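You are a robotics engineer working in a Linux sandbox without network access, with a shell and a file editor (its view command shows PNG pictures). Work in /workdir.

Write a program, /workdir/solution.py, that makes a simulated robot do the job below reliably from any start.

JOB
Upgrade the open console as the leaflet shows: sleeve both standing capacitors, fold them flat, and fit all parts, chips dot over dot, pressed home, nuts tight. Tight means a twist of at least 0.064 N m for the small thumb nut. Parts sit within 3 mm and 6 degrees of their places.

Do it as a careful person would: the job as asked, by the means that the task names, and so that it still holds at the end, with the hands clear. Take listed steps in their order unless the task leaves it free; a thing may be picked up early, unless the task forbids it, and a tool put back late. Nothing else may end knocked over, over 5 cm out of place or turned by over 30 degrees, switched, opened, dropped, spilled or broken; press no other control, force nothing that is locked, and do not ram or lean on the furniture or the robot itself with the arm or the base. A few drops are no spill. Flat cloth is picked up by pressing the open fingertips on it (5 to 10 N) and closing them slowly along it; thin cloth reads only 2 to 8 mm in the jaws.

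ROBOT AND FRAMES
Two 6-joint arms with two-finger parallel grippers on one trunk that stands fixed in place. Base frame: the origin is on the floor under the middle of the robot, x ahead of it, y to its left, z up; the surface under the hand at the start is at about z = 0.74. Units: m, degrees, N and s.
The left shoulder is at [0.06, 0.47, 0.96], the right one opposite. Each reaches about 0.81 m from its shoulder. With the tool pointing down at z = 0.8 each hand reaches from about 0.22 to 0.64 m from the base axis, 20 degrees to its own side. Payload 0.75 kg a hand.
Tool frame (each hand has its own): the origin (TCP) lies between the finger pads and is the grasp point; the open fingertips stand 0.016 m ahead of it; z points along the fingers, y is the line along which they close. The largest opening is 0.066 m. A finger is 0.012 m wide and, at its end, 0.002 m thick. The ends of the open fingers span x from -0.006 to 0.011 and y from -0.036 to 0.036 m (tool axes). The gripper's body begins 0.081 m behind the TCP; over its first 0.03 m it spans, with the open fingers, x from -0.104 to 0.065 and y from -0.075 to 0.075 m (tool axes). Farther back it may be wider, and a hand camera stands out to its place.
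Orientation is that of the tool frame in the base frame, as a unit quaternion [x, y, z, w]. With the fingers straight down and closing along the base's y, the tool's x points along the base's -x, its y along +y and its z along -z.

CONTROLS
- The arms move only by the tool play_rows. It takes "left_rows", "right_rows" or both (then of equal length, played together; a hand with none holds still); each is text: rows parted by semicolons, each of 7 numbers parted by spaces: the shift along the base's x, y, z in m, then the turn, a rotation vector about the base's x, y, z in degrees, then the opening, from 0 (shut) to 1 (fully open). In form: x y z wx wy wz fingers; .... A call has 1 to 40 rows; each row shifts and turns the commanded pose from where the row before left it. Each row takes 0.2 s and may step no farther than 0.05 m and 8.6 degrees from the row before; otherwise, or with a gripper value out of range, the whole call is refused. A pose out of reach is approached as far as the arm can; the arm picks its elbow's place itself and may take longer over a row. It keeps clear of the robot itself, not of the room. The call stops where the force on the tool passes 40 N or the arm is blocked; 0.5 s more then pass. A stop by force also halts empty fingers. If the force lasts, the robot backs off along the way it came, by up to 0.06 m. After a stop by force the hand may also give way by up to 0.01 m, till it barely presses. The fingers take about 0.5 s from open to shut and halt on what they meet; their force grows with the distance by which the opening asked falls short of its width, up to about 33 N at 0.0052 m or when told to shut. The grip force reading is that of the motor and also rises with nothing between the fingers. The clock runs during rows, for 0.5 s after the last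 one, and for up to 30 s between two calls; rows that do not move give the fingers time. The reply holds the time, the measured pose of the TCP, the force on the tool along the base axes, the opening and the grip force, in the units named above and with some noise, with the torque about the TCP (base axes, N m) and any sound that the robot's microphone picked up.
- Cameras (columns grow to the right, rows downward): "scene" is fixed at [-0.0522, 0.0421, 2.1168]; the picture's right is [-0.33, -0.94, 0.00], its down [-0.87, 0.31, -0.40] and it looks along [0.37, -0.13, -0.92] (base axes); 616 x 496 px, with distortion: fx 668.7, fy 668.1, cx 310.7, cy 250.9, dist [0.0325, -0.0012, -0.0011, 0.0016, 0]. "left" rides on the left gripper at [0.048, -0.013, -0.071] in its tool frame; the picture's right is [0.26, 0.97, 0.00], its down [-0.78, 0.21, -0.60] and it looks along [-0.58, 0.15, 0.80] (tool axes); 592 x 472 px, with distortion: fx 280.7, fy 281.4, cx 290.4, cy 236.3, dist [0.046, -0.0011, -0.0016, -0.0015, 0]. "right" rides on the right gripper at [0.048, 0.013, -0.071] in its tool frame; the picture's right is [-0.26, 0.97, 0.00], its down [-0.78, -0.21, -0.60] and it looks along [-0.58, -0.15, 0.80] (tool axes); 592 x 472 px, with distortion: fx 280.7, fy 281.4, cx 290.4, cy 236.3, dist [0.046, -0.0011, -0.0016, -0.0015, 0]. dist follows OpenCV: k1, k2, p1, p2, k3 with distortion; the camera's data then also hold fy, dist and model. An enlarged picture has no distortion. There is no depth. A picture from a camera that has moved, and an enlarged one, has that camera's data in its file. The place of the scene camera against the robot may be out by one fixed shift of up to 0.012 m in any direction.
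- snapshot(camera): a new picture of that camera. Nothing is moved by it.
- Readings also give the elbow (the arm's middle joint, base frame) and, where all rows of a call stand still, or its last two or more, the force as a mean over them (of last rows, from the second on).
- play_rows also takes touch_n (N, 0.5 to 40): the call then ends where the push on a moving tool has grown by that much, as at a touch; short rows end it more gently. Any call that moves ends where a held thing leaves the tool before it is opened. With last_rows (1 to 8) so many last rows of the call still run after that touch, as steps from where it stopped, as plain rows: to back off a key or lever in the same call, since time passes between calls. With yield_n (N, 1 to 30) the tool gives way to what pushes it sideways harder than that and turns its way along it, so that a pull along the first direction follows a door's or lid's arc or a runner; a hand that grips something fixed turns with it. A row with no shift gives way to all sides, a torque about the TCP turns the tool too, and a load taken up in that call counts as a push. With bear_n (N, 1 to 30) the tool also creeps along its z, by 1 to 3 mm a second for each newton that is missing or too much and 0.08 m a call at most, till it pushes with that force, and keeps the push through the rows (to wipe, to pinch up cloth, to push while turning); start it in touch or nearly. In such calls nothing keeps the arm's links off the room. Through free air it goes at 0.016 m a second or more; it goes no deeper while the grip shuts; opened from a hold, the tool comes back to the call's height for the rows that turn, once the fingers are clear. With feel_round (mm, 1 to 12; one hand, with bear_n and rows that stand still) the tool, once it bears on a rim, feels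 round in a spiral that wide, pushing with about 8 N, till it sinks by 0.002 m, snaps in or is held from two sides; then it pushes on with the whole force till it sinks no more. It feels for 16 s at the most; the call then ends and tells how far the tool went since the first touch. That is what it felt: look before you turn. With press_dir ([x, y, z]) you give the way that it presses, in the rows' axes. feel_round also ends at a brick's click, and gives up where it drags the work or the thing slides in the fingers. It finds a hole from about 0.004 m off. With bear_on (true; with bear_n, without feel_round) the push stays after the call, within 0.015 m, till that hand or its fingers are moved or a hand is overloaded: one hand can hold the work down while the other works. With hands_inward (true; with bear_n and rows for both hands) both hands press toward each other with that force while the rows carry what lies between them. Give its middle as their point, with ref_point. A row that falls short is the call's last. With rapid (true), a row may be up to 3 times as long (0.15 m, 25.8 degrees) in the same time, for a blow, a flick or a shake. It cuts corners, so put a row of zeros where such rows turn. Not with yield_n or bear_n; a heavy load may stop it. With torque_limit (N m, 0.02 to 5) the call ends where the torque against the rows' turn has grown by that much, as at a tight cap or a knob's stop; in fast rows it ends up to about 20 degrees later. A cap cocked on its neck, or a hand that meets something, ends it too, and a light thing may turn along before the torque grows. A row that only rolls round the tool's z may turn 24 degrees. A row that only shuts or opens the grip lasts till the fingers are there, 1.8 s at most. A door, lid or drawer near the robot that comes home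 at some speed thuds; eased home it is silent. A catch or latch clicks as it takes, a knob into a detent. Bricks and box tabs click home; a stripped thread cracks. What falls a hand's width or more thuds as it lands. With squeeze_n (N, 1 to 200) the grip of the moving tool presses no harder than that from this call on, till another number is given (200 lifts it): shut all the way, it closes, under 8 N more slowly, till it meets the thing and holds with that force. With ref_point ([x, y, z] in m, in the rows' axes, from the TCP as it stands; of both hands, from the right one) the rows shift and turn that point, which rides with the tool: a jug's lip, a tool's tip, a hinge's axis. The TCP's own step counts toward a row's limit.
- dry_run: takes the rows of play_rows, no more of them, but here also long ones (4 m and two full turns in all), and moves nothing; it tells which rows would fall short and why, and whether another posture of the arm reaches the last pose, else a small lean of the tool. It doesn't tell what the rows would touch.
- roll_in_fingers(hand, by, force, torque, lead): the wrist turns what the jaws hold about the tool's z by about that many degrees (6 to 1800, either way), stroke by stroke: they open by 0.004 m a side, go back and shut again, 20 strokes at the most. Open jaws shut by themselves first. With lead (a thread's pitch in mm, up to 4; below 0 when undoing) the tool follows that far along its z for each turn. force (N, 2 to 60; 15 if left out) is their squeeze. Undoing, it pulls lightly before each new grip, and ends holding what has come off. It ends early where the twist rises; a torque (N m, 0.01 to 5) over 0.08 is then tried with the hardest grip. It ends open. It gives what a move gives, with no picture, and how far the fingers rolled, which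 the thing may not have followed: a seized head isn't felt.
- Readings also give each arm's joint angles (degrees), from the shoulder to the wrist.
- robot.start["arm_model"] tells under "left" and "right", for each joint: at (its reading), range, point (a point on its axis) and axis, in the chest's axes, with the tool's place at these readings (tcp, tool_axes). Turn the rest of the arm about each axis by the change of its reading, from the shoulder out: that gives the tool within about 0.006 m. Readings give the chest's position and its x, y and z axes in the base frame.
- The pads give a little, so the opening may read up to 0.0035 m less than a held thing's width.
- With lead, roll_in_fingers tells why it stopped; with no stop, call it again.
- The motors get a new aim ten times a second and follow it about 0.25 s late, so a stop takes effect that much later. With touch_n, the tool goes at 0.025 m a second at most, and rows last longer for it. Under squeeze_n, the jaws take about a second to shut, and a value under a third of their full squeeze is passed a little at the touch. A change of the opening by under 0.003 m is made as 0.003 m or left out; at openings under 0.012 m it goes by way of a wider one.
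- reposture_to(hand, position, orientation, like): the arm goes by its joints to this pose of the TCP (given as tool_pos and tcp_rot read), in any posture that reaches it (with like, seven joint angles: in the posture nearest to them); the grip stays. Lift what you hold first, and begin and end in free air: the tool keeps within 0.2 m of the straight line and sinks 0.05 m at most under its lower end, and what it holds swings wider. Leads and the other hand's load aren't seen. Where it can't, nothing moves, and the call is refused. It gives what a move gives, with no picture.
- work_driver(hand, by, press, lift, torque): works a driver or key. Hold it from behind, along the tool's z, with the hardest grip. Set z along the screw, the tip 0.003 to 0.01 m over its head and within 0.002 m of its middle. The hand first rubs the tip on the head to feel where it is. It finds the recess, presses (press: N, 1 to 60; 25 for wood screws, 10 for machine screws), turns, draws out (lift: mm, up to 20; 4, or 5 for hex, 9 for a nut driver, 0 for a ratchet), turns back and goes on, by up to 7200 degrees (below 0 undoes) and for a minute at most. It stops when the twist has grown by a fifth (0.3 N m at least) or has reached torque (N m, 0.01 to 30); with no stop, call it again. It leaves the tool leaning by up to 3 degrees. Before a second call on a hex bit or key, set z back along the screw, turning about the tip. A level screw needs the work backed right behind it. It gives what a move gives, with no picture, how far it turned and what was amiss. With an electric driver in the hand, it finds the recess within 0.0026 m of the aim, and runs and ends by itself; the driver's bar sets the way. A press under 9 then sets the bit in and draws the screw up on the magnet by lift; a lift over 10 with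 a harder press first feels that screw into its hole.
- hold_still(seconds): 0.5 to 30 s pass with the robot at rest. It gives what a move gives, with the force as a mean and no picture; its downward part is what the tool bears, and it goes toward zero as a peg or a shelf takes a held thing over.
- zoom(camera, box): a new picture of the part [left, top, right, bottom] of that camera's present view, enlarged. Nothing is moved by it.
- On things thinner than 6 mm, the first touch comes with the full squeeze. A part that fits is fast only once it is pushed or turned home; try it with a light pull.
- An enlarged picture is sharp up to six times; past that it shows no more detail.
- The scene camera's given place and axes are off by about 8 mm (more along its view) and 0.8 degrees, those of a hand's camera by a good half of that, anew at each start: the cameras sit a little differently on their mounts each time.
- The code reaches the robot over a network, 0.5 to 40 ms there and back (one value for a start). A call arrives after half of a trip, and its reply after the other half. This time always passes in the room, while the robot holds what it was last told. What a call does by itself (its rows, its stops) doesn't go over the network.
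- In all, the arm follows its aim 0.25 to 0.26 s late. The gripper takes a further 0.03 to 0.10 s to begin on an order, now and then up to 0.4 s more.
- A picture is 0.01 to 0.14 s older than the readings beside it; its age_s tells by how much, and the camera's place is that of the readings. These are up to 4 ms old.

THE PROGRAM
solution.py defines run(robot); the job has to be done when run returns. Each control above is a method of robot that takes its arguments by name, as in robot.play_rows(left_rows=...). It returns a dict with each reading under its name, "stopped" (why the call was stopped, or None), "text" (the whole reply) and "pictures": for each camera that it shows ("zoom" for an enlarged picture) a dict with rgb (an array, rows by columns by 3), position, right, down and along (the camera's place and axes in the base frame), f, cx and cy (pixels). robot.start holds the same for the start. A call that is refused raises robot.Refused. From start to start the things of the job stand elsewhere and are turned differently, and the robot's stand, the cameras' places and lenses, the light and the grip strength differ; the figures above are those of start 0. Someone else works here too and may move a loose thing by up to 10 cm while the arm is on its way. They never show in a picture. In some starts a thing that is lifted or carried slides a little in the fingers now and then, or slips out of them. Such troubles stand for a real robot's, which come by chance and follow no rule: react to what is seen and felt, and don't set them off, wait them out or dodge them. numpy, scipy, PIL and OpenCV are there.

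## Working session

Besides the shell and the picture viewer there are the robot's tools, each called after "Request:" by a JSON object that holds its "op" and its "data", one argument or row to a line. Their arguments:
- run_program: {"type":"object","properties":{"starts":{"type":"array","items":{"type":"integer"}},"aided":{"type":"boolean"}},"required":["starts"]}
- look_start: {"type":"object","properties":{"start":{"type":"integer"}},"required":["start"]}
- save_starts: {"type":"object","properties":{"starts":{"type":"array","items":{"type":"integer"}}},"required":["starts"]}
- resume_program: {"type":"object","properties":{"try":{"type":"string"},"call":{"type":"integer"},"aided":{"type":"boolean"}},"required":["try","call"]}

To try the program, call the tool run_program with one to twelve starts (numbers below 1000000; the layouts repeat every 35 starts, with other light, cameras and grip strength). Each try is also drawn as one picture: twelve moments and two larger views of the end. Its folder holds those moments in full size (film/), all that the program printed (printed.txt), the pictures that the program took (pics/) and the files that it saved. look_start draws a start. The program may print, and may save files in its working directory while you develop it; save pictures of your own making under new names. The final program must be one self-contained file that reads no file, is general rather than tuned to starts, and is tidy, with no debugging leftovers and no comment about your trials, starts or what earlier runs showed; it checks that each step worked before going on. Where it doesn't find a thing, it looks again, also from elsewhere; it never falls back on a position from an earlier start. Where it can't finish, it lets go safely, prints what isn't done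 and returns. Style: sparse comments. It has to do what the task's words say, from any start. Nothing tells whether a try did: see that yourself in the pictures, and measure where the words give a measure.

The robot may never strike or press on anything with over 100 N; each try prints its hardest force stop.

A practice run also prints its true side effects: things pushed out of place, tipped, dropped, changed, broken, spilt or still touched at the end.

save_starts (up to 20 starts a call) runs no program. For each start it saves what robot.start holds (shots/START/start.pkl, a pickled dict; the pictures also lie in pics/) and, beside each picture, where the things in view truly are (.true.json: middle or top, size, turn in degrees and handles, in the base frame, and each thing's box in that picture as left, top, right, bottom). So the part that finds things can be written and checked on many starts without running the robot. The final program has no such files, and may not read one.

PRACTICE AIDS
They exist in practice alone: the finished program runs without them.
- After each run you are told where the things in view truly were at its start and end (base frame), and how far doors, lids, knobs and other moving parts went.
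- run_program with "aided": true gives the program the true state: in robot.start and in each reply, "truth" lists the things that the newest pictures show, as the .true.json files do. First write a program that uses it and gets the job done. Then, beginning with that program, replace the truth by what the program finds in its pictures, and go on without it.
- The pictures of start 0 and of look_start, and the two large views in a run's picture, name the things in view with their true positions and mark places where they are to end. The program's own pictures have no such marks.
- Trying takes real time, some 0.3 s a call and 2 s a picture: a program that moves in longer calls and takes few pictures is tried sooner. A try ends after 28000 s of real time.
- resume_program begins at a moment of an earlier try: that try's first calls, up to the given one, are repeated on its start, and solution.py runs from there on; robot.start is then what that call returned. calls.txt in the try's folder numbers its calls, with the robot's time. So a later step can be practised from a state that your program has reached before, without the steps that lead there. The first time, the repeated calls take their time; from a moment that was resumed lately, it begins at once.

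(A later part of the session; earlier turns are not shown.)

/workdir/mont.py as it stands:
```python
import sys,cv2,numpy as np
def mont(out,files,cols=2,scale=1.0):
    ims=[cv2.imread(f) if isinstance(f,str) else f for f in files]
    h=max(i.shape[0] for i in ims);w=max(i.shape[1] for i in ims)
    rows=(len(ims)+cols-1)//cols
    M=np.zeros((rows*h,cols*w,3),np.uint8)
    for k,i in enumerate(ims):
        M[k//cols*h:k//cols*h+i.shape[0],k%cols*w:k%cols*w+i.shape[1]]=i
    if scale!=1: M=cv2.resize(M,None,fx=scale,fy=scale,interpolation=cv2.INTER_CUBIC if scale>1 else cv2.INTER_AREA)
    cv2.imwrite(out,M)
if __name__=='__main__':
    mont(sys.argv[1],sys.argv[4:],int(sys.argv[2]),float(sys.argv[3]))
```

```bash
cd /workdir; cat src/c_models.py src/c_hand.py
```

```text
from c_hand import *


# ---------------------------------------------------------------- the console
# Console frame: origin under its middle, x along it towards the A/V socket, y towards the cartridge slot.

PCB, SOCKET_TOP, PITCH = 20.0, 24.4, 2.54
CAPACITORS, CAP_PIVOT, CAP_TOP = ((-84, 2), (-52, 2)), 28.0, 52.0
STUDS, STUD_TOP = ((-20, -4), (70, -4)), 38.8
CAPACITOR = rod(0, 0, 6, (39.5 - CAP_PIVOT, CAP_TOP - CAP_PIVOT), weight=0.5)
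LEAD = rod(0, 0, 2, (0, 60 - CAP_PIVOT))


def socket(x, y, pins, length, foot, top):
    rings = [rod(x + (i - (pins - 1) / 2) * PITCH, y + s * 7.62, 1.9, top, 1, 'gold', weight=0.6)
             for i in range(pins) for s in (-1, 1)]
    return [box(span(x, length), span(y, 20), (foot, top - 0.1), -1, 'black', corner=0.5),
            box(span(x, length - 8), span(y, 8), (top, top), 1, 'green'),
            rod(x - length / 2 + 2, y, 2.7, top, 1, 'white')] + rings


def outline(xs, ys, width=0.9):
    return ([box(span(x, width), ys, (PCB, PCB), 1, weight=0.5) for x in xs]
            + [box(xs, span(y, width), (PCB, PCB), 1, weight=0.5) for y in ys])


def console_pieces():
    pieces = [box(261, 171.5, (2, 17.5), -1, corner=8, weight=0.3),
              box(249, 158.5, (PCB, PCB), 1, corner=4, weight=0.4)]
    for x, y, pins, length in ((-84, -56, 12, 33), (-30, -56, 12, 33), (28, -56, 14, 38), (25, -4, 20, 53)):
        pieces += socket(x, y, pins, length, PCB, SOCKET_TOP)
    pieces += [box(span(88, 52.7), span(-57.3, 14), (22.6, 24.3), -1, weight=0.5),
               box(span(104, 14), span(40, 48), (PCB, 27.1), 1, corner=0.5),
               box(span(104, 5.4), span(40, 36.4), (27.1, 27.1), -1),
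               box(span(24, 55.6), span(56, 8.7), (PCB, 34.8), -1, corner=0.5),
               box(span(-102, 26.6), span(42, 50.6), (PCB, 41.7), 0, corner=1, weight=0.6),
               box(span(-102, 25.4), span(42, 49.5), (41.8, 41.8), -1, corner=1, weight=0.6),
               box(span(-52, 14.2), span(58, 8.2), (22.6, 22.6), 1),
               box(span(-52, 9.9), span(58, 4.2), (22.8, 32.7), -1),
               box(span(-52, 10), span(59.6, 1), (32.7, 38.5), 0, weight=0.3),
               rod(76, 64, 9.7, (PCB, 33.2), -1), rod(-110, -8, 6.5, (PCB, 41.2)),
               box(span(-111, 11), span(-28.7, 3.8), (PCB, 32.5), corner=2, weight=0.3)]
    pieces += [rod(x, y, 3.5, (PCB, STUD_TOP), weight=0.4) for x, y in STUDS]
    pieces += [rod(x, y, 4.5, (22.3, 26.7), -1) for x, y in ((-76.1, 68.2), (-28.1, 70.2), (69.9, 36.2))]
    pieces += [box(span(24 + (i - 7.5) * 3, 1.55), span(56 + s * 1.8, 2), (34.9, 34.9), 1, weight=0.6)
               for i in range(16) for s in (-1, 1)]
    pieces += [box(span(x, 6), span(-72.1, 2.3), (21.8, 21.8), 1, corner=0.8) for x in (-106, -57, -2, 54)]
    pieces += [box(span(x, w), span(y, h), (21.9, 21.9), 1, weight=0.6) for x, y, w, h in (
        (-52.3, 25.9, 37, 5.8), (28.3, 29.9, 42.8, 5.8), (104.1, -11.3, 5.9, 23.6),
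        (-84, -17.3, 5.8, 23.6), (-52, -17.3, 5.8, 23.6))]
    pieces += outline((-29.8, 80), (-25.25, 17)) + outline((-90.4, -77.6), (-35.3, 5))
    pieces += outline((-58.2, -45.6), (-35.3, 5))
    pieces += [box(span(x, w), 150, (PCB, PCB), 1, weight=0.5) for x, w in ((-122.6, 2.9), (123, 3.6))]
    pieces += [box(238, span(y, 2.9), (PCB, PCB), 1, weight=0.5) for y in (-77.6, 77.6)]
    return pieces


# ---------------------------------------------------------------- the tray
# Tray frame: origin on its floor, in the middle.

TABLE, FLOOR = 740.0, 745.0
PADS = ((-25, 280, 20, 36), (-25, 200, 20, 36), (-95, 300, 20, 40), (35, -205, 20, 56), (-35, -235, 20, 60),
        (60, -305, 52, 18), (65, 295, 49, 25))
PEGS = ((-95, 230), (-95, 185))


TRAY_FLOOR, TRAY_LABEL = box(296, 716, (0, 0), 0, 'blue'), box(span(-137, 14), 67, (0, 0))
TABLE_TOP, MAT = box((-198, 215), 1040, (-5, -5), 0, 'beige'), box((-180.5, 216), 437, (-5, -5), -1, 'slate')
MAT_LINES = [box(span(-174.3, 1), 420, (-5, -5))] + [box((-170, 158), span(y, 1), (-5, -5)) for y in (-212.3, 212.3)]
LEAFLET = box((163, 300), (-280, 280), (-5, 10))


def tray_pieces():
    return ([box(span(s * 147.5, 4.6), 716, (-5, 6), -1, 'rim') for s in (-1, 1)]
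            + [box(296, span(s * 357.5, 4.6), (-5, 6), -1, 'rim') for s in (-1, 1)]
            + [box(span(x, a), span(y, b), (0, 8), 1, 'pink', weight=2) for x, y, a, b in PADS]
            + [rod(x, y, 5.4, (0, 9), -1, 'rim') for x, y in PEGS])


# ---------------------------------------------------------------- the parts
# Each part's frame lies at the middle of its foot, with the console's axes once it is fitted.

PAD_POINTS = np.array([[x, 0, z] for x in np.arange(-0.8, 8, 1.4) for z in np.arange(15.5, 9, -1.0)])
TIP_MIDDLE = np.array([3.4, 0, TIP])
DEPTHS = np.array([-2.4, -1.6, -0.8, 0, 0.8, 1.6, 2.4, 3.2, 4.2, 5.5, 7.5, 10])


class Grip:
    """Two opposite sides by which a part can be held: the axis across them and the box that they bound."""

    def __init__(self, axis, sides, cost=0.0, fits=True, slide=(0,), tip=TIP_MIDDLE):
        self.axis, self.lo, self.hi, self.cost, self.fits = axis, sides.lo, sides.hi, cost, fits
        self.slide, self.tip, self.width = slide, np.array(tip), (sides.hi - sides.lo)[axis]

    def holds(self):
        """For each way of coming in, tool poses in the part's frame and how poorly each holds."""
        across, middle, size = np.eye(3)[self.axis], (self.lo + self.hi) / 2, self.hi - self.lo
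        others = [i for i in range(3) if i != self.axis]
        longer = np.eye(3)[max(others, key=lambda i: size[i])]
        for flip in (1, -1):
            for a in np.arange(48) * 7.5 * DEG:
                ahead = rot(across, a) @ np.eye(3)[others[1]]
                R = np.c_[np.cross(flip * across, ahead), flip * across, ahead]
                to_edge = np.min(size / 2 / (np.abs(ahead) + 1e-9))
                tips = np.array([middle + s * longer + (d - to_edge) * ahead for s in self.slide for d in DEPTHS])
                pads = (PAD_POINTS - self.tip) @ R.T + tips[:, None] - middle
                area = 1.4 * np.clip(np.min((size / 2 - np.abs(pads))[..., others], -1) + 0.5, 0, 1).sum(1)
                poor = np.where(area > 4, 5 / (area + 1e-3), np.inf) + 0.02 * np.abs(np.repeat(self.slide, len(DEPTHS)))
                yield [pose(R, t - R @ self.tip) for t in tips], poor - 0.005 * np.tile(DEPTHS, len(self.slide))


class Kind:
    """What a part looks like, how it can be held, how it rests, and how else it may be propped up."""

    def __init__(self, name, pieces, hull, grips, rests, turns=1, two_ended=False, squeeze=15, props=()):
        self.name, self.shape, self.hull, self.grips, self.squeeze = name, Shape(pieces, 1.0), hull, grips, squeeze
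        self.round, self.sketch = turns > 2, Shape([p for p in pieces if p.paint or p.weight > 0.55 or p.weight == 0.25], 1.0 if turns > 2 else 1.5)
        self.outer = np.concatenate([p.points for p in hull])
        self.middle = (self.outer.min(0) + self.outer.max(0)) / 2
        self.radius = norm(self.outer - self.middle).max()
        self.skin = np.concatenate([p.skin() for p in hull])
        self.lies = [pose(R, -R @ self.middle * [1, 1, 0] - EZ * np.min(self.outer @ R[2])) for R in (*rests, *props)]
        self.rests = self.lies[:len(rests)]
        ends = [np.eye(4)] + [pose(rot(EY, np.pi), 2 * self.middle * EZ)] * two_ended
        self.likes = np.array([E @ pose(rot(EZ, 2 * np.pi * k / turns)) for E in ends for k in range(turns)])
        self._holds = None

    def holds(self):
        """Tool poses by way and place, their costs, and each way's grip."""
        if self._holds is None:
            count = len(DEPTHS) * max(len(g.slide) for g in self.grips)
            G, cost, grips = zip(*[(np.resize(G, (count, 4, 4)), np.resize(poor, count) + g.cost, g)
                                   for g in self.grips for G, poor in g.holds()])
            self._holds = np.array(G), np.array(cost), grips
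        return self._holds


UPRIGHT, UPSIDE_DOWN = np.eye(3), rot(EX, np.pi)
ON_SIDES, ON_ENDS = ([rot(axis, s * np.pi / 2) for s in (1, -1)] for axis in (EX, EY))


def chip(name, pins, paint):
    length = pins * PITCH + 1.6
    places = [((i - (pins - 1) / 2) * PITCH, s) for i in range(pins) for s in (-1, 1)]
    pieces = [box(length, 14, (4.6, 8), 0 if paint == 'orange' else -1, 'black'),
              box(length - 1, 13, (8.01, 8.01), 0, paint, weight=0),
              box(span(2, 21), 9, (8.02, 8.02), 0, 'print' if paint == 'black' else paint, weight=0),
              rod(3.5 - length / 2, 0, 4.5, 8.1, 1, 'dot', weight=1.5)]
    pieces += [box(length - 2, span(s * 7.4, 0.8), (6.3, 6.3), 0, 'print', weight=0) for s in (-1, 1)]
    pieces += [box(length - 1, (s * 7.8, s * 7.8), (4.5, 6.5), 0, 'print', axis=1, facing=s, weight=0) for s in (-1, 1)]
    pieces += [box(span(x, 1.45), span(s * 7.4, 0.7), (4.5, 6.3), weight=0.25) for x, s in places]
    pieces += [box(span(x, 0.5), span(s * 7.62, 0.25), (0, 4.5), weight=0.08) for x, s in places]
    grips = [Grip(1, box(length, 15.6, (2.5, 8)), slide=(0, -length / 4, length / 4)),
             Grip(0, box(length, 14, (4.6, 8)), 0.1), Grip(2, box(length, 14, (0, 8)), 2, False)]
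    return Kind(name, pieces, [box(length, 15.6, (0, 8))], grips, [UPRIGHT, *ON_SIDES, UPSIDE_DOWN])


def card():
    board = box(108, 40, (10.4, 12), 0, 'purple', corner=3)
    pieces = [board, rod(-45, 0, 4.65, 12.05), rod(45, 0, 4.65, 12.05),
              box(span(-28, 11.7), span(15.45, 6.9), (12, 15.3), 1, 'yellow')]
    pieces += [box(span(x, 7.85), span(13.85, 7.2), (12, 13.3), -1, weight=0.5) for x in (-8.05, 5.95, 19.85)]
    pieces += socket(0, 0, 20, 53, 12, 16.4) + [box(52, 18, (4.4, 10.4), -1, weight=0.2)]
    hull = [board, box(53, 20, (0, 16.4)), box(span(-28, 11.7), span(15.45, 6.9), (12, 15.3))]
    grips = [Grip(1, box(100, 40, (7, 12)), slide=(0, -14, 14)), Grip(1, box(53, 20, (12, 16.4)), 1.0)]
    return Kind('upgrade card', pieces, hull, grips, [UPRIGHT, UPSIDE_DOWN])


def jack():
    body, tongue = box(15.8, 54, (5, 27), -1, 'black', corner=0.5), box(4.5, 36, (0, 5), -1, 'black', weight=0.5)
    pieces, barrels = [body, tongue], []
    for y, paint in ((-17.15, 'yellow'), (0, 'white'), (17.15, 'red')):
        barrels.append(rod(y, 17, 8.15, (9.8, 17.8), 0, 'any', axis=0, weight=0.6))
        pieces += [rod(0, y, 8.9, 27.1, 1, paint), rod(y, 17, 12, (8, 9.8), 1, paint, axis=0, weight=0.6)]
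    return Kind('jack block', pieces + barrels, [body, tongue] + barrels, [Grip(1, body)],
                [rot(EY, 39 * DEG), rot(EY, -np.pi / 2), UPSIDE_DOWN], props=[UPRIGHT, rot(EY, 105 * DEG)])


def heat_sink():
    pieces = [box(25.2, 9, (0, 25), -1, 'black'), box(10.65, 5, (25.1, 25.1), -1, weight=0.6)]
    pieces += [box(span((i - 2.5) * 5, 1.05), span(y, 3.5), (0, 25), -1, 'black', weight=0.5 if i % 5 == 0 else 0.15)
               for i in range(6) for y in (-6.25, 6.25)]
    body = box(26, 16, (0, 25))
    return Kind('heat sink', pieces, [body], [Grip(0, body), Grip(1, body, 0.2), Grip(2, body, 1, False)],
                [UPRIGHT, ON_SIDES[0], ON_ENDS[0], UPSIDE_DOWN], 2)


def lid():
    body = box(29.3, 53, (0.2, 10), 0, 'grey')
    pieces = [body] + [rod(0, y, 4.2, 10.05, -1, 'hole') for y in (-14, 14)]
    return Kind('modulator lid', pieces, [box(30.5, 54.5, (0, 10))], [Grip(0, body, slide=(0, -10, 10)), Grip(1, body, 0.2)],
                [UPRIGHT, ON_SIDES[0], ON_ENDS[0], UPSIDE_DOWN], 2)


def guide():
    body = box(72, 22, (0, 26), 0, 'grey', corner=2)
    pieces = [body, box(66.9, 16.9, (26.05, 26.05), -1, 'any', corner=1), box(57.5, 10.5, (-0.05, -0.05), -1, 'any', facing=-1)]
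    return Kind('cartridge guide', pieces, [body], [Grip(1, body, slide=(0, -16, 16)), Grip(2, body, 1, False)],
                [UPRIGHT, ON_SIDES[0], UPSIDE_DOWN], 2)


def tube(name, diameter, bore, length, tone, paint, collar=0.0, slide=(0,), tip=TIP_MIDDLE, **more):
    body = rod(0, 0, diameter, (collar, length), tone, paint)
    solids = [body] + [rod(0, 0, 9.4, (0, collar), tone, paint)] * (collar > 0)
    holes = [rod(0, 0, bore, length + 0.05, -1, 'hole'), rod(0, 0, bore, -0.05, -1, 'hole', facing=-1)]
    grips = [Grip(1, box(4, diameter, (collar, length)), slide=slide, tip=tip),
             Grip(2, box(0.8 * diameter, 0.8 * diameter, (0, length)), 1, False, (0, -2.5, 2.5, -5, 5))]
    rests = [UPRIGHT] * (length < 2 * diameter) + [ON_ENDS[0]] + [UPSIDE_DOWN] * (collar > 0)
    return Kind(name, solids + holes, solids, grips, rests, 24, collar == 0, **more)


MEMORY, BOOT, GRAPHICS = chip('memory chip', 12, 'black'), chip('boot chip', 14, 'orange'), chip('graphics chip', 20, 'black')
CARD, JACK, SINK, LID, GUIDE = card(), jack(), heat_sink(), lid(), guide()
SLEEVE = tube('sleeve', 8.5, 6.9, 26, 0, 'black', slide=(0, -6, 6), squeeze=5)
SPACER = tube('spacer', 11, 4.6, 11.4, 0, 'white')
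NUT = tube('thumb nut', 13, 4.3, 13, 0, 'gold', 3.8, tip=(0, 0, TIP))
CHIPS = (BOOT, MEMORY, GRAPHICS)
KINDS = (SLEEVE, BOOT, MEMORY, SPACER, CARD, NUT, GRAPHICS, LID, SINK, JACK, GUIDE)

STEPS = ([(SLEEVE, (*at, CAP_PIVOT + 2)) for at in CAPACITORS]
         + [(BOOT, (28, -56, 21)), (MEMORY, (-30, -56, 21)), (MEMORY, (-84, -56, 21))]
         + [(SPACER, (*at, 20.6)) for at in STUDS] + [(CARD, (25, -4, 21.3))] + [(NUT, (*at, 33.4)) for at in STUDS]
         + [(GRAPHICS, (25, -4, 34.3)), (LID, (-102, 42, 33.5)), (SINK, (-52, 58, 22.6)),
            (JACK, (104, 40, 20.9)), (GUIDE, (24, 56, PCB))])
from b_shape import *


# ---------------------------------------------------------------- the fingers as their own camera sees them
# Points of the finger on the tool's +y side, with y counted from half the opening.

TIP = 16.0
BLADE = np.array([[8.3, 0, 16], [-1.5, 0, 15.8], [8.3, 1.8, 16], [-1.5, 1.8, 15.8], [18.3, 23.8, -34], [18.3, 5, -34],
                  [-30.1, 7.9, -63], [-30.1, 30, -63]])
KNUCKLE = np.array([[18, 4.5, -34], [18, 24, -34], [23.5, 5.5, -40], [23.5, 30, -40], [28.5, 6.5, -48],
                    [28.5, 36, -48], [30.5, 7, -56], [30.5, 40, -56], [28.5, 8, -71], [28.5, 40, -71],
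                    [-30.1, 7.9, -63], [-30.1, 40, -63]])


def both_fingers(points, gap):
    return [(points + [0, gap / 2, 0]) * [1, side, 1] for side in (-1, 1)]


class FingerOutline:
    def __init__(self, gap):
        lines = ((BLADE[1], np.array([-16.7, 4.16, -26]), -EX, 50), (BLADE[0], BLADE[1], EZ, 10),
                 (BLADE[2], BLADE[4], unit(EX + EY + EZ), 50))
        rows = np.concatenate([np.c_[a + np.linspace(0.05, 0.9, n)[:, None] * (b - a),
                                     np.tile(np.r_[unit(b - a), out], (n, 1))] for a, b, out, n in lines])
        rows[:, 1] += gap / 2
        self.rows = np.r_[rows, rows * np.tile([1, -1, 1], 3)]

    def edges(self, eye, keep=None):
        rows = self.rows if keep is None else self.rows[keep(self.rows[:, :3])]
        ones = np.ones(len(rows))
        return rows[:, :3], rows[:, 3:6], rows[:, 6:], -ones, ones, 30 * ones, np.arange(len(rows))


def block_fingers(view, mount, gap):
    for points in both_fingers(BLADE, gap) + both_fingers(KNUCKLE, gap):
        c = apply(inv(mount), points)
        c[:, 2] = np.maximum(c[:, 2], 4)
        cv2.fillConvexPoly(view.blocked, cv2.convexHull(view.pixel(c).astype(np.int32)), 1)
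    view.blocked = cv2.dilate(view.blocked, np.ones((3, 3), np.uint8), iterations=int(2 + view.f / 350))
```

```bash
cd /workdir; cat src/g_paint.py; (python3 dev/t31.py 0 > /tmp/t31_0.txt 2>&1 &) ; nproc; free -g
```

```text
from f_bench import *


# ---------------------------------------------------------------- telling the parts from the bench

# Colours are red over green, blue over green and brightness, all as logarithms.
PAINTS = {
    'black': [((-0.07, 0.1), (-0.1, 0.09), (0, 4.72)), ((-0.4, 0.15), (-0.2, 0.3), (0, 4.1))],
    'hole': [((-0.1, 0.4), (-0.9, 0.1), (0, 4.8))],
    'white': [((-0.1, 0.1), (-0.1, 0.14), (5.25, 9))], 'grey': [((-0.06, 0.07), (-0.08, 0.08), (4.85, 9))],
    'gold': [((0.02, 0.45), (-2, -0.33), (3.6, 9)), ((-0.05, 0.2), (-0.4, -0.12), (5.45, 9))],
    'orange': [((0.25, 0.9), (-1.2, -0.15), (4.6, 9))], 'purple': [((0.05, 0.7), (0.2, 1.1), (4.2, 9))],
    'green': [((-2, -0.25), (-0.45, -0.04), (4.2, 9))], 'yellow': [((-0.03, 0.3), (-2, -0.3), (4.8, 9))],
    'red': [((0.6, 2), (-0.3, 0.2), (4.2, 9))], 'print': [((-0.07, 0.1), (-0.1, 0.09), (0, 9))], 'any': [],
    'dot': [((-0.1, 0.15), (-0.2, 0.14), (5.15, 9))]}
# For each ground: its colour, how much darker a shadow makes it, and how well it tells the light.
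GROUNDS = {'blue': ((-0.29, 0.19, 5.15), 0.55, 1), 'beige': ((0.05, -0.14, 5.3), 0.3, 0.5), 'slate': ((0, 0.02, 4.62), 0.1, 0.1),
           'pink': ((0.33, 0.1, 5.3), 0.5, 0.02), 'rim': ((0, 0.02, 4.5), 2, 0.001), 'green': ((-0.95, -0.26, 4.7), 0.5, 0.03)}
STAT = []  #dev
EDGE_BONUS, PIN_BONUS = 4, 1.2
OUTLINE, MOTLEY = len(PAINTS) + 1, len(GROUNDS) + 1


def paint_map(shape, view, M):
    """The paints that the view shows of a shape, numbered from one, and the pixel where that map starts."""
    eye, u = apply(inv(M), view.camera[:3, 3]), view.project(apply(M, corners(shape.lo, shape.hi)))
    size = np.array(view.blocked.shape[::-1])
    corner = np.clip(u.min(0), 0, size - 1).astype(int)
    canvas = np.zeros((np.clip(u.max(0) + 2, corner + 1, size).astype(int) - corner)[::-1], np.uint8)
    pieces = [p for p in shape.pieces if p.paint and (not p.flat or (eye - p.middle)[p.axis] * p.facing > 0)]
    for p in sorted(pieces, key=lambda p: 1 if p.flat else -norm(p.middle - eye)):
        view.fill(canvas, M, p.points, list(PAINTS).index(p.paint) + 1, corner)
    return canvas, corner


@functools.cache
def stencils(kind, lie, grain):
    """For each heading, where the main paints and the outline of a lying part are, seen from above."""
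    size = 2 * int(kind.radius / grain) + 3
    above = View({'rgb': np.zeros((size, size, 3)), 'f': 1e4 / grain, 'cx': size // 2, 'cy': size // 2},
                 pose(rot(EX, np.pi), 1e4 * EZ))
    out = []
    for turn in np.arange(0, 360 if kind is JACK else 180, 180 if kind.round and abs(kind.lies[lie][2, 2]) > 0.9 else 12) * DEG:
        canvas = np.zeros((size, size), np.uint8)
        seen, (x, y) = paint_map(kind.sketch, above, pose(rot(EZ, turn)) @ kind.lies[lie])
        canvas[y:y + len(seen), x:x + seen.shape[1]] = seen
        masks = {k: np.float32(canvas == k) for k in range(1, OUTLINE) if np.sum(canvas == k) > 0.025 * np.count_nonzero(canvas)}
        if 1 in masks:
            masks[OUTLINE] = np.float32(canvas > 0) - cv2.erode(np.float32(canvas > 0), cv2.getStructuringElement(cv2.MORPH_CROSS, (3, 3)))
        out.append((turn, masks))
    return out


def settle(kind, M, terrain, lean=True):
    """Poses in which a part may come to rest near M: as it is, on what lies under its middle, or leaning."""
    poses = []
    for _ in range(2):
        middle = apply(M, kind.hull[0].middle)
        d = apply(M, kind.skin) - middle
        ground = np.minimum(terrain.height(middle + d * (1 - 1.5 / np.maximum(norm(d[:, :2]), 1.5))[:, None]), FLOOR + 45)
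        if not poses:
            poses = [shift(0, 0, np.median(ground) - middle[2] - d[:, 2].min()) @ M]
            if np.ptp(ground) == 0 or not lean:
                return poses
        z, a, b = linprog([1, 0, 0], -np.c_[np.ones(len(d)), d[:, :2]], d[:, 2] - ground,
                          bounds=[(None, None), (-0.26, 0.26), (-0.26, 0.26)]).x
        M = shift(*middle[:2], z) @ pose(rot([b, -a, 0])) @ shift(-middle) @ M
    far, turn = apart(M, poses[0])
    return poses + [M] * bool(far > 1.5 or turn > 4 * DEG)


def odds(kind, M):
    """Less than one for a way of lying that is rare for the kind."""
    if kind in (SLEEVE, JACK, NUT) or M[2, 2] > 0.7:
        return 1.0
    return 1.0 if kind in (*CHIPS, SPACER) and M[2, 2] < -0.7 else 0.6


def about_middle(kind, M, mm, degrees):
    """A prior on a part's pose from doubts along the world's axes, about its middle."""
    return carried(stiffness(mm, degrees), inv(shift(apply(M, kind.middle))) @ M)


class Sight:
    """A picture, and how much more each pixel looks like each paint than like the bare bench."""

    def __init__(self, bench, view, point, thorough=True):
        self.view, self.rim_ways = view, bench.tray[:3, :2]
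        self.scale = view.f / max(apply(inv(view.camera), point)[2], 50)
        self.small = small = view.shrunk(min(2.2 / self.scale, 0.7))
        self.grain = view.f / small.f / self.scale
        ground = np.zeros(small.blocked.shape, np.uint8)
        tray, mat = (fit_edges(shape, view, M, 4 * self.scale, stiffness((3, 3, 0.1), (0.02, 0.02, 0.1)), finest=1.5).pose
                     for shape, M in ((TRAY, bench.tray), (MAT_EDGE, bench.mat)))
        layers = [(p, mat, p.paint) for p in (TABLE_TOP, MAT, *MAT_LINES, LEAFLET)]
        layers += [(p, tray, p.paint) for p in (TRAY_FLOOR, TRAY_LABEL, *TRAY.pieces)]
        motley, board = 'motley' if thorough else None, CONSOLE.pieces[2:]
        low = [p for p in board if p.hi[2] < 25 and (p.flat or p.paint)]
        layers += [(p, bench.console, name) for p, name in zip(CONSOLE.pieces, (None, 'green'))]
        layers += [(p, bench.console, motley) for p in low if p.paint != 'gold'] + [(p, bench.console, None) for p in board if p not in low]
        layers += [(CAPACITOR, bench.console @ bench.capacitor(k), None) for k in (0, 1)]
        layers += [(p, part.pose, motley if part.kind is CARD else None) for part in bench.fitted for p in part.kind.hull]
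        for p, M, name in layers:
            small.fill(ground, M, p.points, [None, *GROUNDS, 'motley'].index(name))
        ground[small.blocked > 0] = 0
        self.plain = np.float32((ground > 0) & (ground != MOTLEY))
        red, green, blue = cv2.split(small.rgb.astype(np.float32) + 15)
        colour = np.log([red / green, blue / green, (red + green + blue) / 3])
        strange, dim, light, weight = np.ones(ground.shape, np.float32), np.zeros(ground.shape, np.float32), 0 * colour, 1e-9
        near = np.ones((2 * int(1.7 / self.grain) + 1,) * 2, np.uint8)
        for k, (nominal, shade, trust) in enumerate(GROUNDS.values()):
            here = ground == k + 1
            if np.count_nonzero(here) < 30:
                continue
            pixels = colour[:, here][:, ::5]
            pixels = pixels[:, norm(pixels[:2].T - nominal[:2]) < 0.2 + 0.3 * abs(nominal[0])]
            usual = (np.median(pixels, 1) if pixels.shape[1] > 5 else np.float32(nominal))[:, None, None]
            a, b, c = off = colour - usual
            plain = here & (a * a + b * b < 0.03) & (np.abs(c) < 0.25 + shade)
            plain &= np.abs(c - self._closed(c, plain) + 0.05) < 0.1 + 0.15 * shade
            share = self._spread(plain) + 0.01
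            local = np.array([self._spread(v * plain) for v in off]) / share
            a, b, c = off - local
            dim += here * (1 if k == 2 else np.clip((4.95 - usual[2] - local[2]) / 0.5, 0, 0.8) * (k < 2))
            far = (a * a + b * b) / (0.1 + 0.25 * abs(nominal[0])) ** 2 + np.maximum(np.maximum(c - 0.08, -c - shade), 0) ** 2 / 0.02
            np.minimum(strange, 1 - np.exp(-far), out=strange, where=cv2.dilate(np.uint8(here), near) > 0)
            light += trust * share * (local + (usual - np.float32(nominal)[:, None, None]))
            weight += trust * share
        colour -= light / weight
        np.minimum(strange, 0.8, out=strange, where=ground == MOTLEY)
        self.open = cv2.erode(np.uint8(ground > 0), near[:3, :3], borderValue=0).astype(np.float32)
        self.evidence = np.zeros((OUTLINE + 1,) + ground.shape, np.float32)
        clear = self.open * (ground != MOTLEY) * (cv2.morphologyEx(ground, cv2.MORPH_GRADIENT, np.pad(near, 1, 'edge')) == 0)
        self.matchers = Matcher(small, 1, 0), Matcher(small, 3, 0)
        self.rewards = np.array([clear * (6 + 3 * dim), 7 * clear]), np.array([clear * (3 + 0.5 * dim), 1.4 * clear])
        self.evidence[OUTLINE] = clear * dim * (self.matchers[0].maps[1].max(0) / 64 - 1)
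        self.gains = np.zeros_like(self.evidence)
        for k, looks in enumerate(PAINTS.values()):
            far = [sum(np.square((c - c.clip(*within)) / soft) for c, within, soft in zip(colour, look, (0.09, 0.09, 0.2)))
                   for look in looks]
            like = np.exp(-np.min(far, 0, initial=20)) if looks else 0.8 - 0.3 * strange
            self.evidence[k + 1] = (strange * (1.25 * like - 0.25) + (1 - strange) * (0.88 * like - 1)) * self.open
            self.gains[k + 1] = self.evidence[k + 1] * (1 - 0.4 * dim) - self.open * (0.25 - 0.2 * dim)
        self.gains[1 + list(PAINTS).index('dot')] *= 4

    def _closed(self, image, valid):
        """The image with dark patches of a part's size filled in."""
        window = np.ones((int(10 / self.grain) | 1,) * 2, np.uint8)
        small = cv2.morphologyEx(np.where(valid, cv2.blur(image, (3, 3)), -9)[::4, ::4], cv2.MORPH_OPEN, window[:3, :3])
        small = cv2.dilate(small, window)
        return cv2.resize(cv2.erode(np.where(small > -9, small, 9), window), image.shape[::-1], interpolation=cv2.INTER_NEAREST)

    def _spread(self, image):
        small = cv2.resize(np.float32(image), None, fx=1 / 8, fy=1 / 8, interpolation=cv2.INTER_AREA)
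        return cv2.resize(cv2.GaussianBlur(small, (0, 0), 2 / self.grain), image.shape[::-1])

    def weigh(self, kind, M, reach=0):
        """How much of the picture a part explains, in square millimetres, at the best place within reach of M."""
        view, (h, w), middle = self.small, self.open.shape, apply(M, kind.middle)
        seen, corner = paint_map(kind.sketch, view, M)
        local = inv(view.camera) @ M
        P, along, out, tone, weight, _, _ = kind.sketch.edges(inv(local)[:3, 3])
        _, u, n = project_edges(view, local, P, along, out)
        ticks = np.unique(np.round(np.linspace(-reach, reach, min(2 * reach + 1, 9)) / self.grain)).astype(np.int32)

        def at(x, y):
            x, y = np.clip(np.int32(x) + ticks[:, None], 0, w - 1), np.clip(np.int32(y) + ticks[:, None], 0, h - 1)
            return (x + w * y[:, None]).reshape(len(ticks) ** 2, -1)

        rows, columns = np.nonzero(seen)
        skip = 1 + len(rows) // 500 * (reach > 0)
        rows, columns = rows[::skip], columns[::skip]
        cells, area = at(columns + corner[0], rows + corner[1]), skip * (apply(inv(view.camera), middle)[2] / view.f) ** 2
        worth = area * self.gains.take(cells + h * w * np.int32(seen[rows, columns])).sum(1)
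        inner = sample(np.pad(seen, 1), (u + n * 2 / self.grain - corner + 1)[None])[0] > 0
        marks = at(*np.round(u).T)
        matcher = self.matchers[reach > 3]
        y, x = (v // int(matcher.stride) for v in np.divmod(marks, w))
        support = matcher.maps[tone + 1, matcher.way(n), y, x] / 255
        reward, toll = (v.take(marks + h * w * np.int32(inner)) for v in self.rewards)
        worth += (support * reward - toll) @ weight * kind.sketch.step
        k = np.argmax(worth)
        step = ticks[[k % len(ticks), k // len(ticks)]]
        worth = min(worth[k], worth[k] * odds(kind, M))
        return Part(kind, shift(view.on_level(view.project(middle) + step, middle[2]) - middle) @ M, worth,
                    area * self.open.take(cells[k]).sum() + 20)

    def judge(self, kind, fit):
        """Weighs an exact fit, also by its edges and by its dot or hole."""
        part = self.weigh(kind, fit.pose)
        mark = mark_shows(self.view, kind, fit.pose)
        part.worth = (part.worth + EDGE_BONUS * odds(kind, fit.pose) * max(fit.score - 0.5, 0) * fit.seen) * (0.6 if mark is False else 1)
        part.dotted = bool(mark)
        part.score = fit.score  #dev
        if kind in CHIPS and abs(fit.pose[2, 1]) > 0.7:
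            pins = pins_seen(self.view, kind, fit.pose)
            part.worth = part.worth + PIN_BONUS * part.area * (pins - 0.5) if pins > 0.3 else 0.0
            return part
        size = kind.shape.hi - kind.shape.lo
        length = fit.pose[:3, np.argmax(size)]
        if not mark and np.abs(length @ self.rim_ways).max() > 0.985:
            # The shadow of the tray's rim goes on beyond the ends, but a part does not.
            part.worth -= max(0, *[self.weigh(kind, shift(side * size.max() * length) @ fit.pose, 1).worth for side in (-1, 1)])
        return part

    def polish(self, kind, M, tilt=3):
        return self.judge(kind, fit_edges(kind.shape, self.view, M, 2 * self.scale, about_middle(kind, M, (3, 3, 1), (tilt, tilt, 6))))

    def trace(self, part, terrain):
        """Weighed fits of a part that is expected near a known pose."""
        kind, fits = part.kind, []
        for M in (part.pose, *settle(kind, part.pose, terrain)):
            M = track(kind.shape, self.view, M, 9, about_middle(kind, M, (3, 3, 1.5), (4, 4, 6)), range(-16, 17, 8), grain=0.5).pose
            fits += [self.polish(kind, N) for N in (M, settle(kind, M, terrain)[-1])]
        return [max(fits, key=lambda f: f.worth)]

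    def guesses(self, kind, point, radius):
        """Rough poses of parts that may lie within the radius of a point."""
        grain = max(1.2, kind.radius / 14)
        n, margin = int(radius / grain), int(kind.radius / grain) + 1
        steps = np.arange(-n - margin, n + margin + 1) * grain
        grid = np.stack(np.meshgrid(point[0] + steps, point[1] - steps, [point[2] + 6]), -1)[:, :, 0]
        u, inner = self.small.project(grid), grid[margin:-margin, margin:-margin]
        maps = functools.cache(lambda k: sample(cv2.blur(self.evidence[k], (3, 3)), u) * np.float32(self.small.free(u, 0)))
        for lie, rest in enumerate(kind.lies):
            turns, masks = zip(*stencils(kind, lie, grain))
            area = sum(mask.sum() for k, mask in masks[0].items() if k != OUTLINE)
            if sum(np.sum(maps(k) > 0.3) for k in masks[0]) < 0.12 * area:
                continue
            sums = np.array([sum(cv2.matchTemplate(maps(k), mask, cv2.TM_CCORR) for k, mask in m.items() if maps(k).any())
                             for m in masks])
            best = sums.max(0)
            for _ in range(5):
                i, j = np.unravel_index(np.argmax(best), best.shape)
                if best[i, j] < 0.08 * area:
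                    break
                yield Part(kind, pose(rot(EZ, turns[np.argmax(sums[:, i, j])]), inner[i, j]) @ rest, best[i, j] * grain ** 2)
                cv2.circle(best, (int(j), int(i)), int(max(0.8 * kind.radius, 9) / grain), 0, -1)

    def combs(self, point, radius):
        """Middles and headings of rows of pins, which are all that a chip on its side shows."""
        steps = np.arange(-radius - 14, radius + 14, 0.6)
        grid = np.stack(np.meshgrid(point[0] + steps, point[1] + steps, [point[2] + 12]), -1)[:, :, 0]
        u, image = self.small.project(grid), lightness(self.view, grid, 0.2 * self.scale)
        waves = np.fft.fft2((image - cv2.GaussianBlur(image, (0, 0), 2)) * sample(self.plain, u) * self.small.free(u, 0))
        frequency = np.stack(np.meshgrid(*[np.float32(np.fft.fftfreq(len(steps), 0.6))] * 2))
        turns, strength = np.arange(18) * 10 * DEG, []
        for turn in turns:
            along, across = np.tensordot(np.float32(rot(EZ, -turn)[:2, :2]), frequency, 1)
            strength.append(np.abs(np.fft.ifft2(waves * np.exp(-970 * (along - 1 / PITCH) ** 2 - 33 * across ** 2))))
        best = np.max(strength, 0)
        for _ in range(4):
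            i, j = np.unravel_index(np.argmax(best), best.shape)
            if best[i, j] > 0.025:
                yield grid[i, j], turns[np.argmax([s[i, j] for s in strength])]
                cv2.circle(best, (int(j), int(i)), 46, 0, -1)

    def chips_on_side(self, kinds, place, heading, terrain):
        for kind, turn in itertools.product(kinds, (heading, heading + np.pi)):
            M = settle(kind, pose(rot(EZ, turn), place) @ kind.lies[1], terrain, False)[0]
            row = apply(M, [0, 7.7, 4.5])
            M = shift(self.view.on_level(self.view.project(place), row[2]) - row) @ M
            starts = [max((self.weigh(kind, turned(kind, M, a), 7) for a in (-5, 0, 5)), key=lambda f: f.worth).pose,
                      track(kind.shape, self.view, M, 7, about_middle(kind, M, (3, 3, 1), (3, 3, 6)), (-5, 0, 5), grain=0.5).pose]
            yield max((self.polish(kind, M) for M in starts), key=lambda f: f.worth)

    def parts(self, kinds, point, radius, terrain, expected=None):
        """Weighed fits of parts within the radius of a point."""
        fits, eye = [], self.view.camera[:3, 3]
        for guess in strongest([g for kind in kinds for g in self.guesses(kind, point, radius)], 0.1, 36):
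            kind = guess.kind
            for turn in (0, 180)[:2 if len(kind.likes) == 1 and kind is not JACK else 1]:
                M = settle(kind, turned(kind, guess.pose, turn), terrain, False)[0]
                middle, top = apply(M, kind.middle), apply(M, kind.outer)[:, 2].max()
                above = 0.5 * (middle[2] + top) - point[2] - 6
                fits.append(self.weigh(kind, shift((eye - middle) * [1, 1, 0] * above / (eye[2] - middle[2])) @ M, 7))
        better = []
        for fit in strongest([f for f in fits if f.likeness > -0.2], 0.0, 8):
            kind = fit.kind
            fit = max([self.weigh(kind, turned(kind, fit.pose, turn), 3) for turn in (-7, 0, 7)], key=lambda f: f.worth)
            if fit.likeness > -0.1:
                better += [self.weigh(kind, M, 2) for M in settle(kind, fit.pose, terrain)]
        fits = [self.polish(fit.kind, fit.pose) for fit in strongest([f for f in better if f.likeness > 0.02], 0.0, 5)]
        fits += self.trace(expected, terrain) if expected else []
        chips = [kind for kind in kinds if kind in CHIPS]
        for place, heading in self.combs(point, radius) if chips else ():
            if not any(f.likeness > 0.7 and norm((apply(f.pose, f.kind.skin) - place)[:, :2]).min() < 6 for f in fits):
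                fits += self.chips_on_side(chips, place, heading, terrain)
        return [f for f in fits if f.likeness > 0.1 and f.worth > 30 and in_view(self.view, f) > 0.5]


def in_view(view, part):
    return view.free(view.project(apply(part.pose, part.kind.skin))).mean()


def mark_shows(view, kind, M):
    """Whether a chip's dot, or the bore of a standing nut or spacer, is where M has it; None where the view can't tell."""
    eye = apply(inv(M), view.camera[:3, 3])
    marks = [p for p in kind.shape.pieces if p.paint in ('dot', 'hole') and angle(eye, p.facing * EZ) < (62 if p.tone > 0 else 45) * DEG]
    if not marks or kind not in (*CHIPS, NUT, SPACER):
        return None
    ring = spin(2, np.arange(12) * 30 * DEG) @ EX
    u = view.project(apply(M, marks[0].middle + np.array([(0.8 if kind in CHIPS else 1.4) * ring, 3.4 * ring])))
    if not view.free(u[0]).all():
        return None
    inside, outside = sample(view.soft(0.7), u)[..., 2 if kind in CHIPS else 0] + 10
    STAT.append((kind.name, np.sort(inside)[2] / np.median(outside), np.sort(outside)[2] / np.median(outside), np.sort(inside)[2] / np.sort(outside)[1]))  #dev
    return bool(np.sort(inside)[2] > 1.2 * np.median(outside) if kind in CHIPS else np.sort(inside)[2] < 0.85 * np.sort(outside)[1])


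def lightness(view, points, blur=0.7):
    return np.log(sample(view.soft(blur), view.project(points)).sum(2) + 45)


def pins_seen(view, kind, M):
    """How well the upper row of pins of a chip on its side shows where M has it, and no farther; 1 at best."""
    count = round((kind.outer[:, 0].max() - 0.8) * 2 / PITCH) + 4
    x = (np.arange(8 * count) + 0.5 - 4 * count) * PITCH / 8
    strips = np.stack(np.meshgrid(x, 7.7 * np.sign(M[2, 1]), [1.5, 2.5, 3.5, 5, 5.8, 8.7, 9.5, 10.5]), -1)[0]
    waves = (lightness(view, apply(M, strips)) * np.exp(2j * np.pi * x / PITCH)[:, None]).reshape(count, 8, -1).mean(1)
    tips, row, behind = (np.abs(waves[2:-2, k].mean()) for k in (slice(3), slice(5), slice(5, 8)))
    if row < 0.02 or behind > tips:
        return 0.0
    shown = np.clip(1.5 * np.real(waves[:, :5].mean(1) / waves[2:-2, :5].mean()), 0, 1)
    return shown[2:-2].mean() - 0.2 * (shown[:2].sum() + shown[-2:].sum())


def turned(kind, M, degrees):
    middle = apply(M, kind.hull[0].middle)
    return shift(middle) @ pose(rot(EZ, degrees * DEG)) @ shift(-middle) @ M


def strongest(fits, share, most):
    """Leaves out the fits that have many better ones, or a far better one, in their place."""
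    worth, radius = np.array([f.worth for f in fits]), np.array([f.kind.radius for f in fits])
    middles = np.array([f.middle[:2] for f in fits])
    rivals = [worth[(norm(middles - at) < 0.5 * radius) & (worth > f.worth)] for f, at in zip(fits, middles)]
    return [f for f, better in zip(fits, rivals) if len(better) < most and f.worth > share * better.max(initial=0) - 300 * (share == 0)]


def overlap(a, b):
    """The share of the smaller of two lying parts that the other covers, seen from above."""
    A, B = (cv2.convexHull(apply(p.pose, p.kind.outer)[:, :2].astype(np.float32)) for p in (a, b))
    return cv2.intersectConvexConvex(A, B)[0] / min(cv2.contourArea(A), cv2.contourArea(B))


def share_out(fits, wanted):
    """The fits that best make up the wanted kinds, with no two in one place."""
    places = []
    for fit in sorted(fits, key=lambda f: -f.worth):
        place = next((p for p in places if overlap(p[0], fit) > 0.35), None)
        places.append([fit]) if place is None else place.append(fit)
    table = [[next((f for f in place if f.kind is kind), None) for kind in wanted] for place in places]
    worth = np.array([[f.worth if f else 0 for f in row] for row in table]).reshape(len(places), len(wanted))
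    return [table[i][j] for i, j in zip(*linear_sum_assignment(-worth)) if table[i][j]]
2
               total        used        free      shared  buff/cache   available
Mem:               3           0           3           0           0           3
Swap:              0           0           0
```

```bash
cd /workdir; cat dev/lg.sh dev/pm.sh; ls runs | tail -12; grep -n "STEP\|plan sleeve\|left sleeve\|in place sleeve\|fold" runs/013_start3/printed.txt | head -30
```

```text
#!/bin/bash
# lg.sh RUN a b [grep -v pattern]
awk -v a=$2 -v b=$3 '{n=substr($1,2)+0} /^\[/{ok=(n>=a&&n<=b)} ok' /workdir/runs/$1/log.txt | grep -v "${4:-^$}" | sed 's/  */ /g; s/ [0-9]*s\]/]/' | cut -c1-${W:-170}
#!/bin/bash
# pm.sh RUN a b [cols scale pattern]
cd /workdir; python3 mont.py /tmp/m.png ${4:-4} ${5:-0.62} $(ls runs/$1/dbg/*.jpg | grep "${6:-jpg}" | awk -F/ -v a=$2 -v b=$3 '{n=substr($NF,1,4)+0} n>=a&&n<=b')
012_start2
012_start5
013_start1
013_start13
013_start14
013_start15
013_start3
013_start4
013_start5
013_start6
013_start7
013_start8
```

```bash
cd /workdir; cat src/b_shape.py | sed -n 1,364p | grep -n "^def \|^class \|^    def \|\"\"\"" ; sed -n '/^def track/,/^def /p' src/b_shape.py; sed -n '/^def fit_edges/,/^def /p' src/b_shape.py
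```

```text
6:def corners(lo, hi):
10:def lattice(lo, hi, step):
11:    """Points on the faces of a box."""
17:class Piece:
18:    """A box or a cylinder; with no thickness along its axis, a marking on a face.
21:    """
23:    def __init__(self, lo, hi, tone=0, paint=None, axis=2, round_=False, facing=1, weight=1.0, corner=0.0):
33:    def skin(self):
40:    def placed(self, M, weight):
41:        """A copy, moved by a pose that keeps its sides about parallel to the axes."""
49:def box(x, y, z, *args, **kw):
54:def span(middle, size):
58:def rod(a, b, diameter, ends, *args, axis=2, **kw):
64:class Shape:
65:    """Points along the edges of a set of pieces, and which of them an eye sees."""
67:    def __init__(self, pieces, step=1.5, most=40):
84:    def _borders(self, p):
103:    def _rims(self, p):
114:    def hides(self, eye, points, margin=0.0):
115:        """Which of the points lie behind a solid piece, seen from the eye."""
135:    def edges(self, eye, keep=None):
136:        """Seen edge points: place, direction, way out of the piece, tone, weight, size and piece."""
165:class View:
166:    """A picture without distortion, with the camera's pose and a mask of what is in the way."""
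168:    def __init__(self, picture, camera):
175:    def soft(self, sigma):
181:    def shrunk(self, share):
188:    def pixel(self, c):
191:    def project(self, P):
194:    def rays(self, u):
198:    def on_level(self, u, z):
202:    def fill(self, canvas, M, points, value, corner=(0, 0)):
203:        """Paints the outline of a convex body onto a canvas that starts at the given pixel."""
212:    def free(self, u, border=3):
219:def sample(image, u):
224:def project_edges(view, local, P, along, out):
225:    """Pixels of edge points and their outward normals in the picture; local is the shape's pose in the camera."""
234:def find_steps(view, u, n, tone, stride, reach=6):
235:    """Offsets along n, in pixels, and strengths of the three clearest steps in colour near each point."""
253:class Fit:
254:    def __init__(self, M, score=0.0, seen=0.0, info=None):
259:def stiffness(mm, degrees):
260:    """Information matrix of a pose that is known to so many mm and degrees."""
264:def fit_edges(shape, view, M, reach, prior=None, anchor=None, finest=1.0, screens=()):
265:    """Moves the pose M until the shape's edges lie on the picture's, searching within reach pixels at first.
268:    """
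303:class Matcher:
304:    """Slides outlines over a coarse map of a picture's steps in colour."""
308:    def __init__(self, view, stride, pad=60):
329:    def way(self, n):
332:    def support(self, u, n, tone):
336:    def match(self, shape, M, radius, level=True):
337:        """The best place for the shape within radius of M, and its score; level keeps its height."""
359:def track(shape, view, M, radius, prior, turns=(0,), screens=(), level=True, grain=0.8):
360:    """Finds a shape that lies within radius of M, turned about the vertical by about one of the given angles."""
def track(shape, view, M, radius, prior, turns=(0,), screens=(), level=True, grain=0.8):
    """Finds a shape that lies within radius of M, turned about the vertical by about one of the given angles."""
    middle = apply(M, (shape.lo + shape.hi) / 2)
    matcher = Matcher(view, max(grain, radius / 25) * view.f / max(apply(inv(view.camera), middle)[2], 50))
    found = [matcher.match(shape, shift(middle) @ pose(rot(EZ, t * DEG)) @ shift(-middle) @ M, radius, level) for t in turns]
    return fit_edges(shape, view, max(found, key=lambda f: f[0])[1], 2.5 * matcher.stride, prior, screens=screens)
def fit_edges(shape, view, M, reach, prior=None, anchor=None, finest=1.0, screens=()):
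    """Moves the pose M until the shape's edges lie on the picture's, searching within reach pixels at first.

    prior (in the shape's axes) holds the pose near anchor. screens are (shape, pose) that may hide it.
    """
    anchor = M if anchor is None else anchor
    prior = stiffness(30, 30) if prior is None else prior
    to_camera = inv(view.camera)
    strides = [max(reach / 6, finest)]
    while strides[-1] > finest:
        strides.append(max(strides[-1] / 1.8, finest))
    result = Fit(M)
    for stride in [strides[0]] + strides + [finest]:
        local = to_camera @ M
        P, along, out, tone, weight, size, owner = shape.edges(
            inv(local)[:3, 3], lambda P: view.free(view.pixel(apply(local, P))))
        c, u, n = project_edges(view, local, P, along, out)
        use = size * view.f / c[:, 2] > (2.5 * stride if stride > finest else 1.0)
        for other, place in screens:
            use &= ~other.hides(apply(inv(place), view.camera[:3, 3]), apply(inv(place) @ M, P), 0.5)
        if use.sum() < 8:
            return Fit(M)
        P, tone, weight, c, u, n, owner = (v[use] for v in (P, tone, weight, c, u, n, owner))
        offset, strength = find_steps(view, u, n, tone, stride)
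        pull = np.c_[n, -np.sum(n * c[:, :2], 1) / c[:, 2]] * view.f / c[:, 2:] @ local[:3, :3]
        J = np.c_[pull, np.cross(P, pull)]
        off_anchor, x = untwist(inv(anchor) @ M), np.zeros(6)
        for sigma in np.array([3.5, 2.5, 1.7, 1.2, 0.9]) * stride:
            w = strength * np.exp(-0.5 * ((offset - (J @ x)[:, None]) / sigma) ** 2)
            total = w.sum(1) + 1e-9
            trust = weight * total / (total + 0.15) / (3 * stride) ** 2
            info = J.T * trust @ J
            x = np.linalg.solve(info + prior, J.T @ (trust * np.sum(w * offset, 1) / total) - prior @ off_anchor)
        M = M @ twist(x)
        support = np.max(strength * np.exp(-0.5 * ((offset - (J @ x)[:, None]) / (1.2 * stride)) ** 2), 1)
        result = Fit(M, weight @ support / weight.sum(), weight.sum(), info)
    return result


class Matcher:
    """Slides outlines over a coarse map of a picture's steps in colour."""

    WAYS = 16

    def __init__(self, view, stride, pad=60):
        self.view, self.stride = view, max(stride, 1.0)
        h, w = view.blocked.shape
        grid = np.stack(np.meshgrid(np.arange(w / self.stride), np.arange(h / self.stride)), -1) * self.stride
        image = sample(view.soft(0.6 * self.stride), grid)
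        mean = cv2.blur(image, (3, 3))
        scale = 0.7 * mean + 0.3 * mean.mean(2, keepdims=True) + 14
        gx, gy = (cv2.Sobel(image, cv2.CV_32F, *d, ksize=3, scale=0.25) / scale for d in ((1, 0), (0, 1)))
        xx, xy, yy = np.mean(gx * gx, 2), np.mean(gx * gy, 2), np.mean(gy * gy, 2)
        free, total, (dx, dy) = view.free(grid), xx + yy + 1e-9, (gx.sum(2), gy.sum(2))
        self.pad, (h, w) = pad, free.shape
        self.maps = np.full((3, self.WAYS, h + 2 * pad, w + 2 * pad), 51, np.uint8)
        inner = self.maps[..., pad:pad + h, pad:pad + w]
        for k in range(self.WAYS // 2):
            c, s = float(np.cos(2 * np.pi * k / self.WAYS)), float(np.sin(2 * np.pi * k / self.WAYS))
            square = c * c * xx + 2 * c * s * xy + s * s * yy
            step = np.where(free, square / (square + 0.1 ** 2) * np.square(square / total), 0.25)
            weak, falls = np.where(free, 0.2 * step, step), c * dx + s * dy < 0
            for tone, seen in enumerate((np.where(falls, weak, step), step, np.where(falls, step, weak))):
                inner[tone, k] = inner[2 - tone, k + self.WAYS // 2] = np.uint8(255 * seen + 0.5)

    def way(self, n):
        return np.round(np.arctan2(n[..., 1], n[..., 0]) / (2 * np.pi) * self.WAYS).astype(int) % self.WAYS

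    def support(self, u, n, tone):
        at = np.clip(np.round(u / self.stride).astype(int) + self.pad, 0, np.array(self.maps.shape[:1:-1]) - 1)
        return self.maps[tone + 1, self.way(n), at[..., 1], at[..., 0]] / 255

    def match(self, shape, M, radius, level=True):
        """The best place for the shape within radius of M, and its score; level keeps its height."""
        view = self.view
        local = inv(view.camera) @ M
        P, along, out, tone, weight, size, _ = shape.edges(inv(local)[:3, 3])
        c, u, n = project_edges(view, local, P, along, out)
        middle = apply(M, (shape.lo + shape.hi) / 2)
        depth = max(apply(inv(view.camera), middle)[2], 10)
        use = size * view.f / depth > 1.5 * self.stride
        r = int(np.clip(radius * view.f / depth / self.stride, 1, self.pad // 2 - 1))
        if use.sum() < 6:
            return 0.0, M
        h, w = self.maps.shape[2:]
        at = np.clip(np.round(u[use] / self.stride).astype(int) + self.pad, r, [w - 1 - r, h - 1 - r])
        first = (((tone[use] + 1) * self.WAYS + self.way(n[use])) * h + at[:, 1]) * w + at[:, 0]
        dy, dx = np.mgrid[-r:r + 1, -r:r + 1].reshape(2, -1)
        score = weight[use] @ self.maps.ravel()[first[:, None] + dy * w + dx] / (255 * weight[use].sum())
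        k = np.argmax(score * (1 - 0.1 * (dx * dx + dy * dy) / r ** 2))
        u = view.project(middle) + self.stride * np.array([dx[k], dy[k]])
        there = view.on_level(u, middle[2]) if level else view.camera[:3, 3] + depth * view.rays(u)
        return score[k], shift(there - middle) @ M


def track(shape, view, M, radius, prior, turns=(0,), screens=(), level=True, grain=0.8):
```

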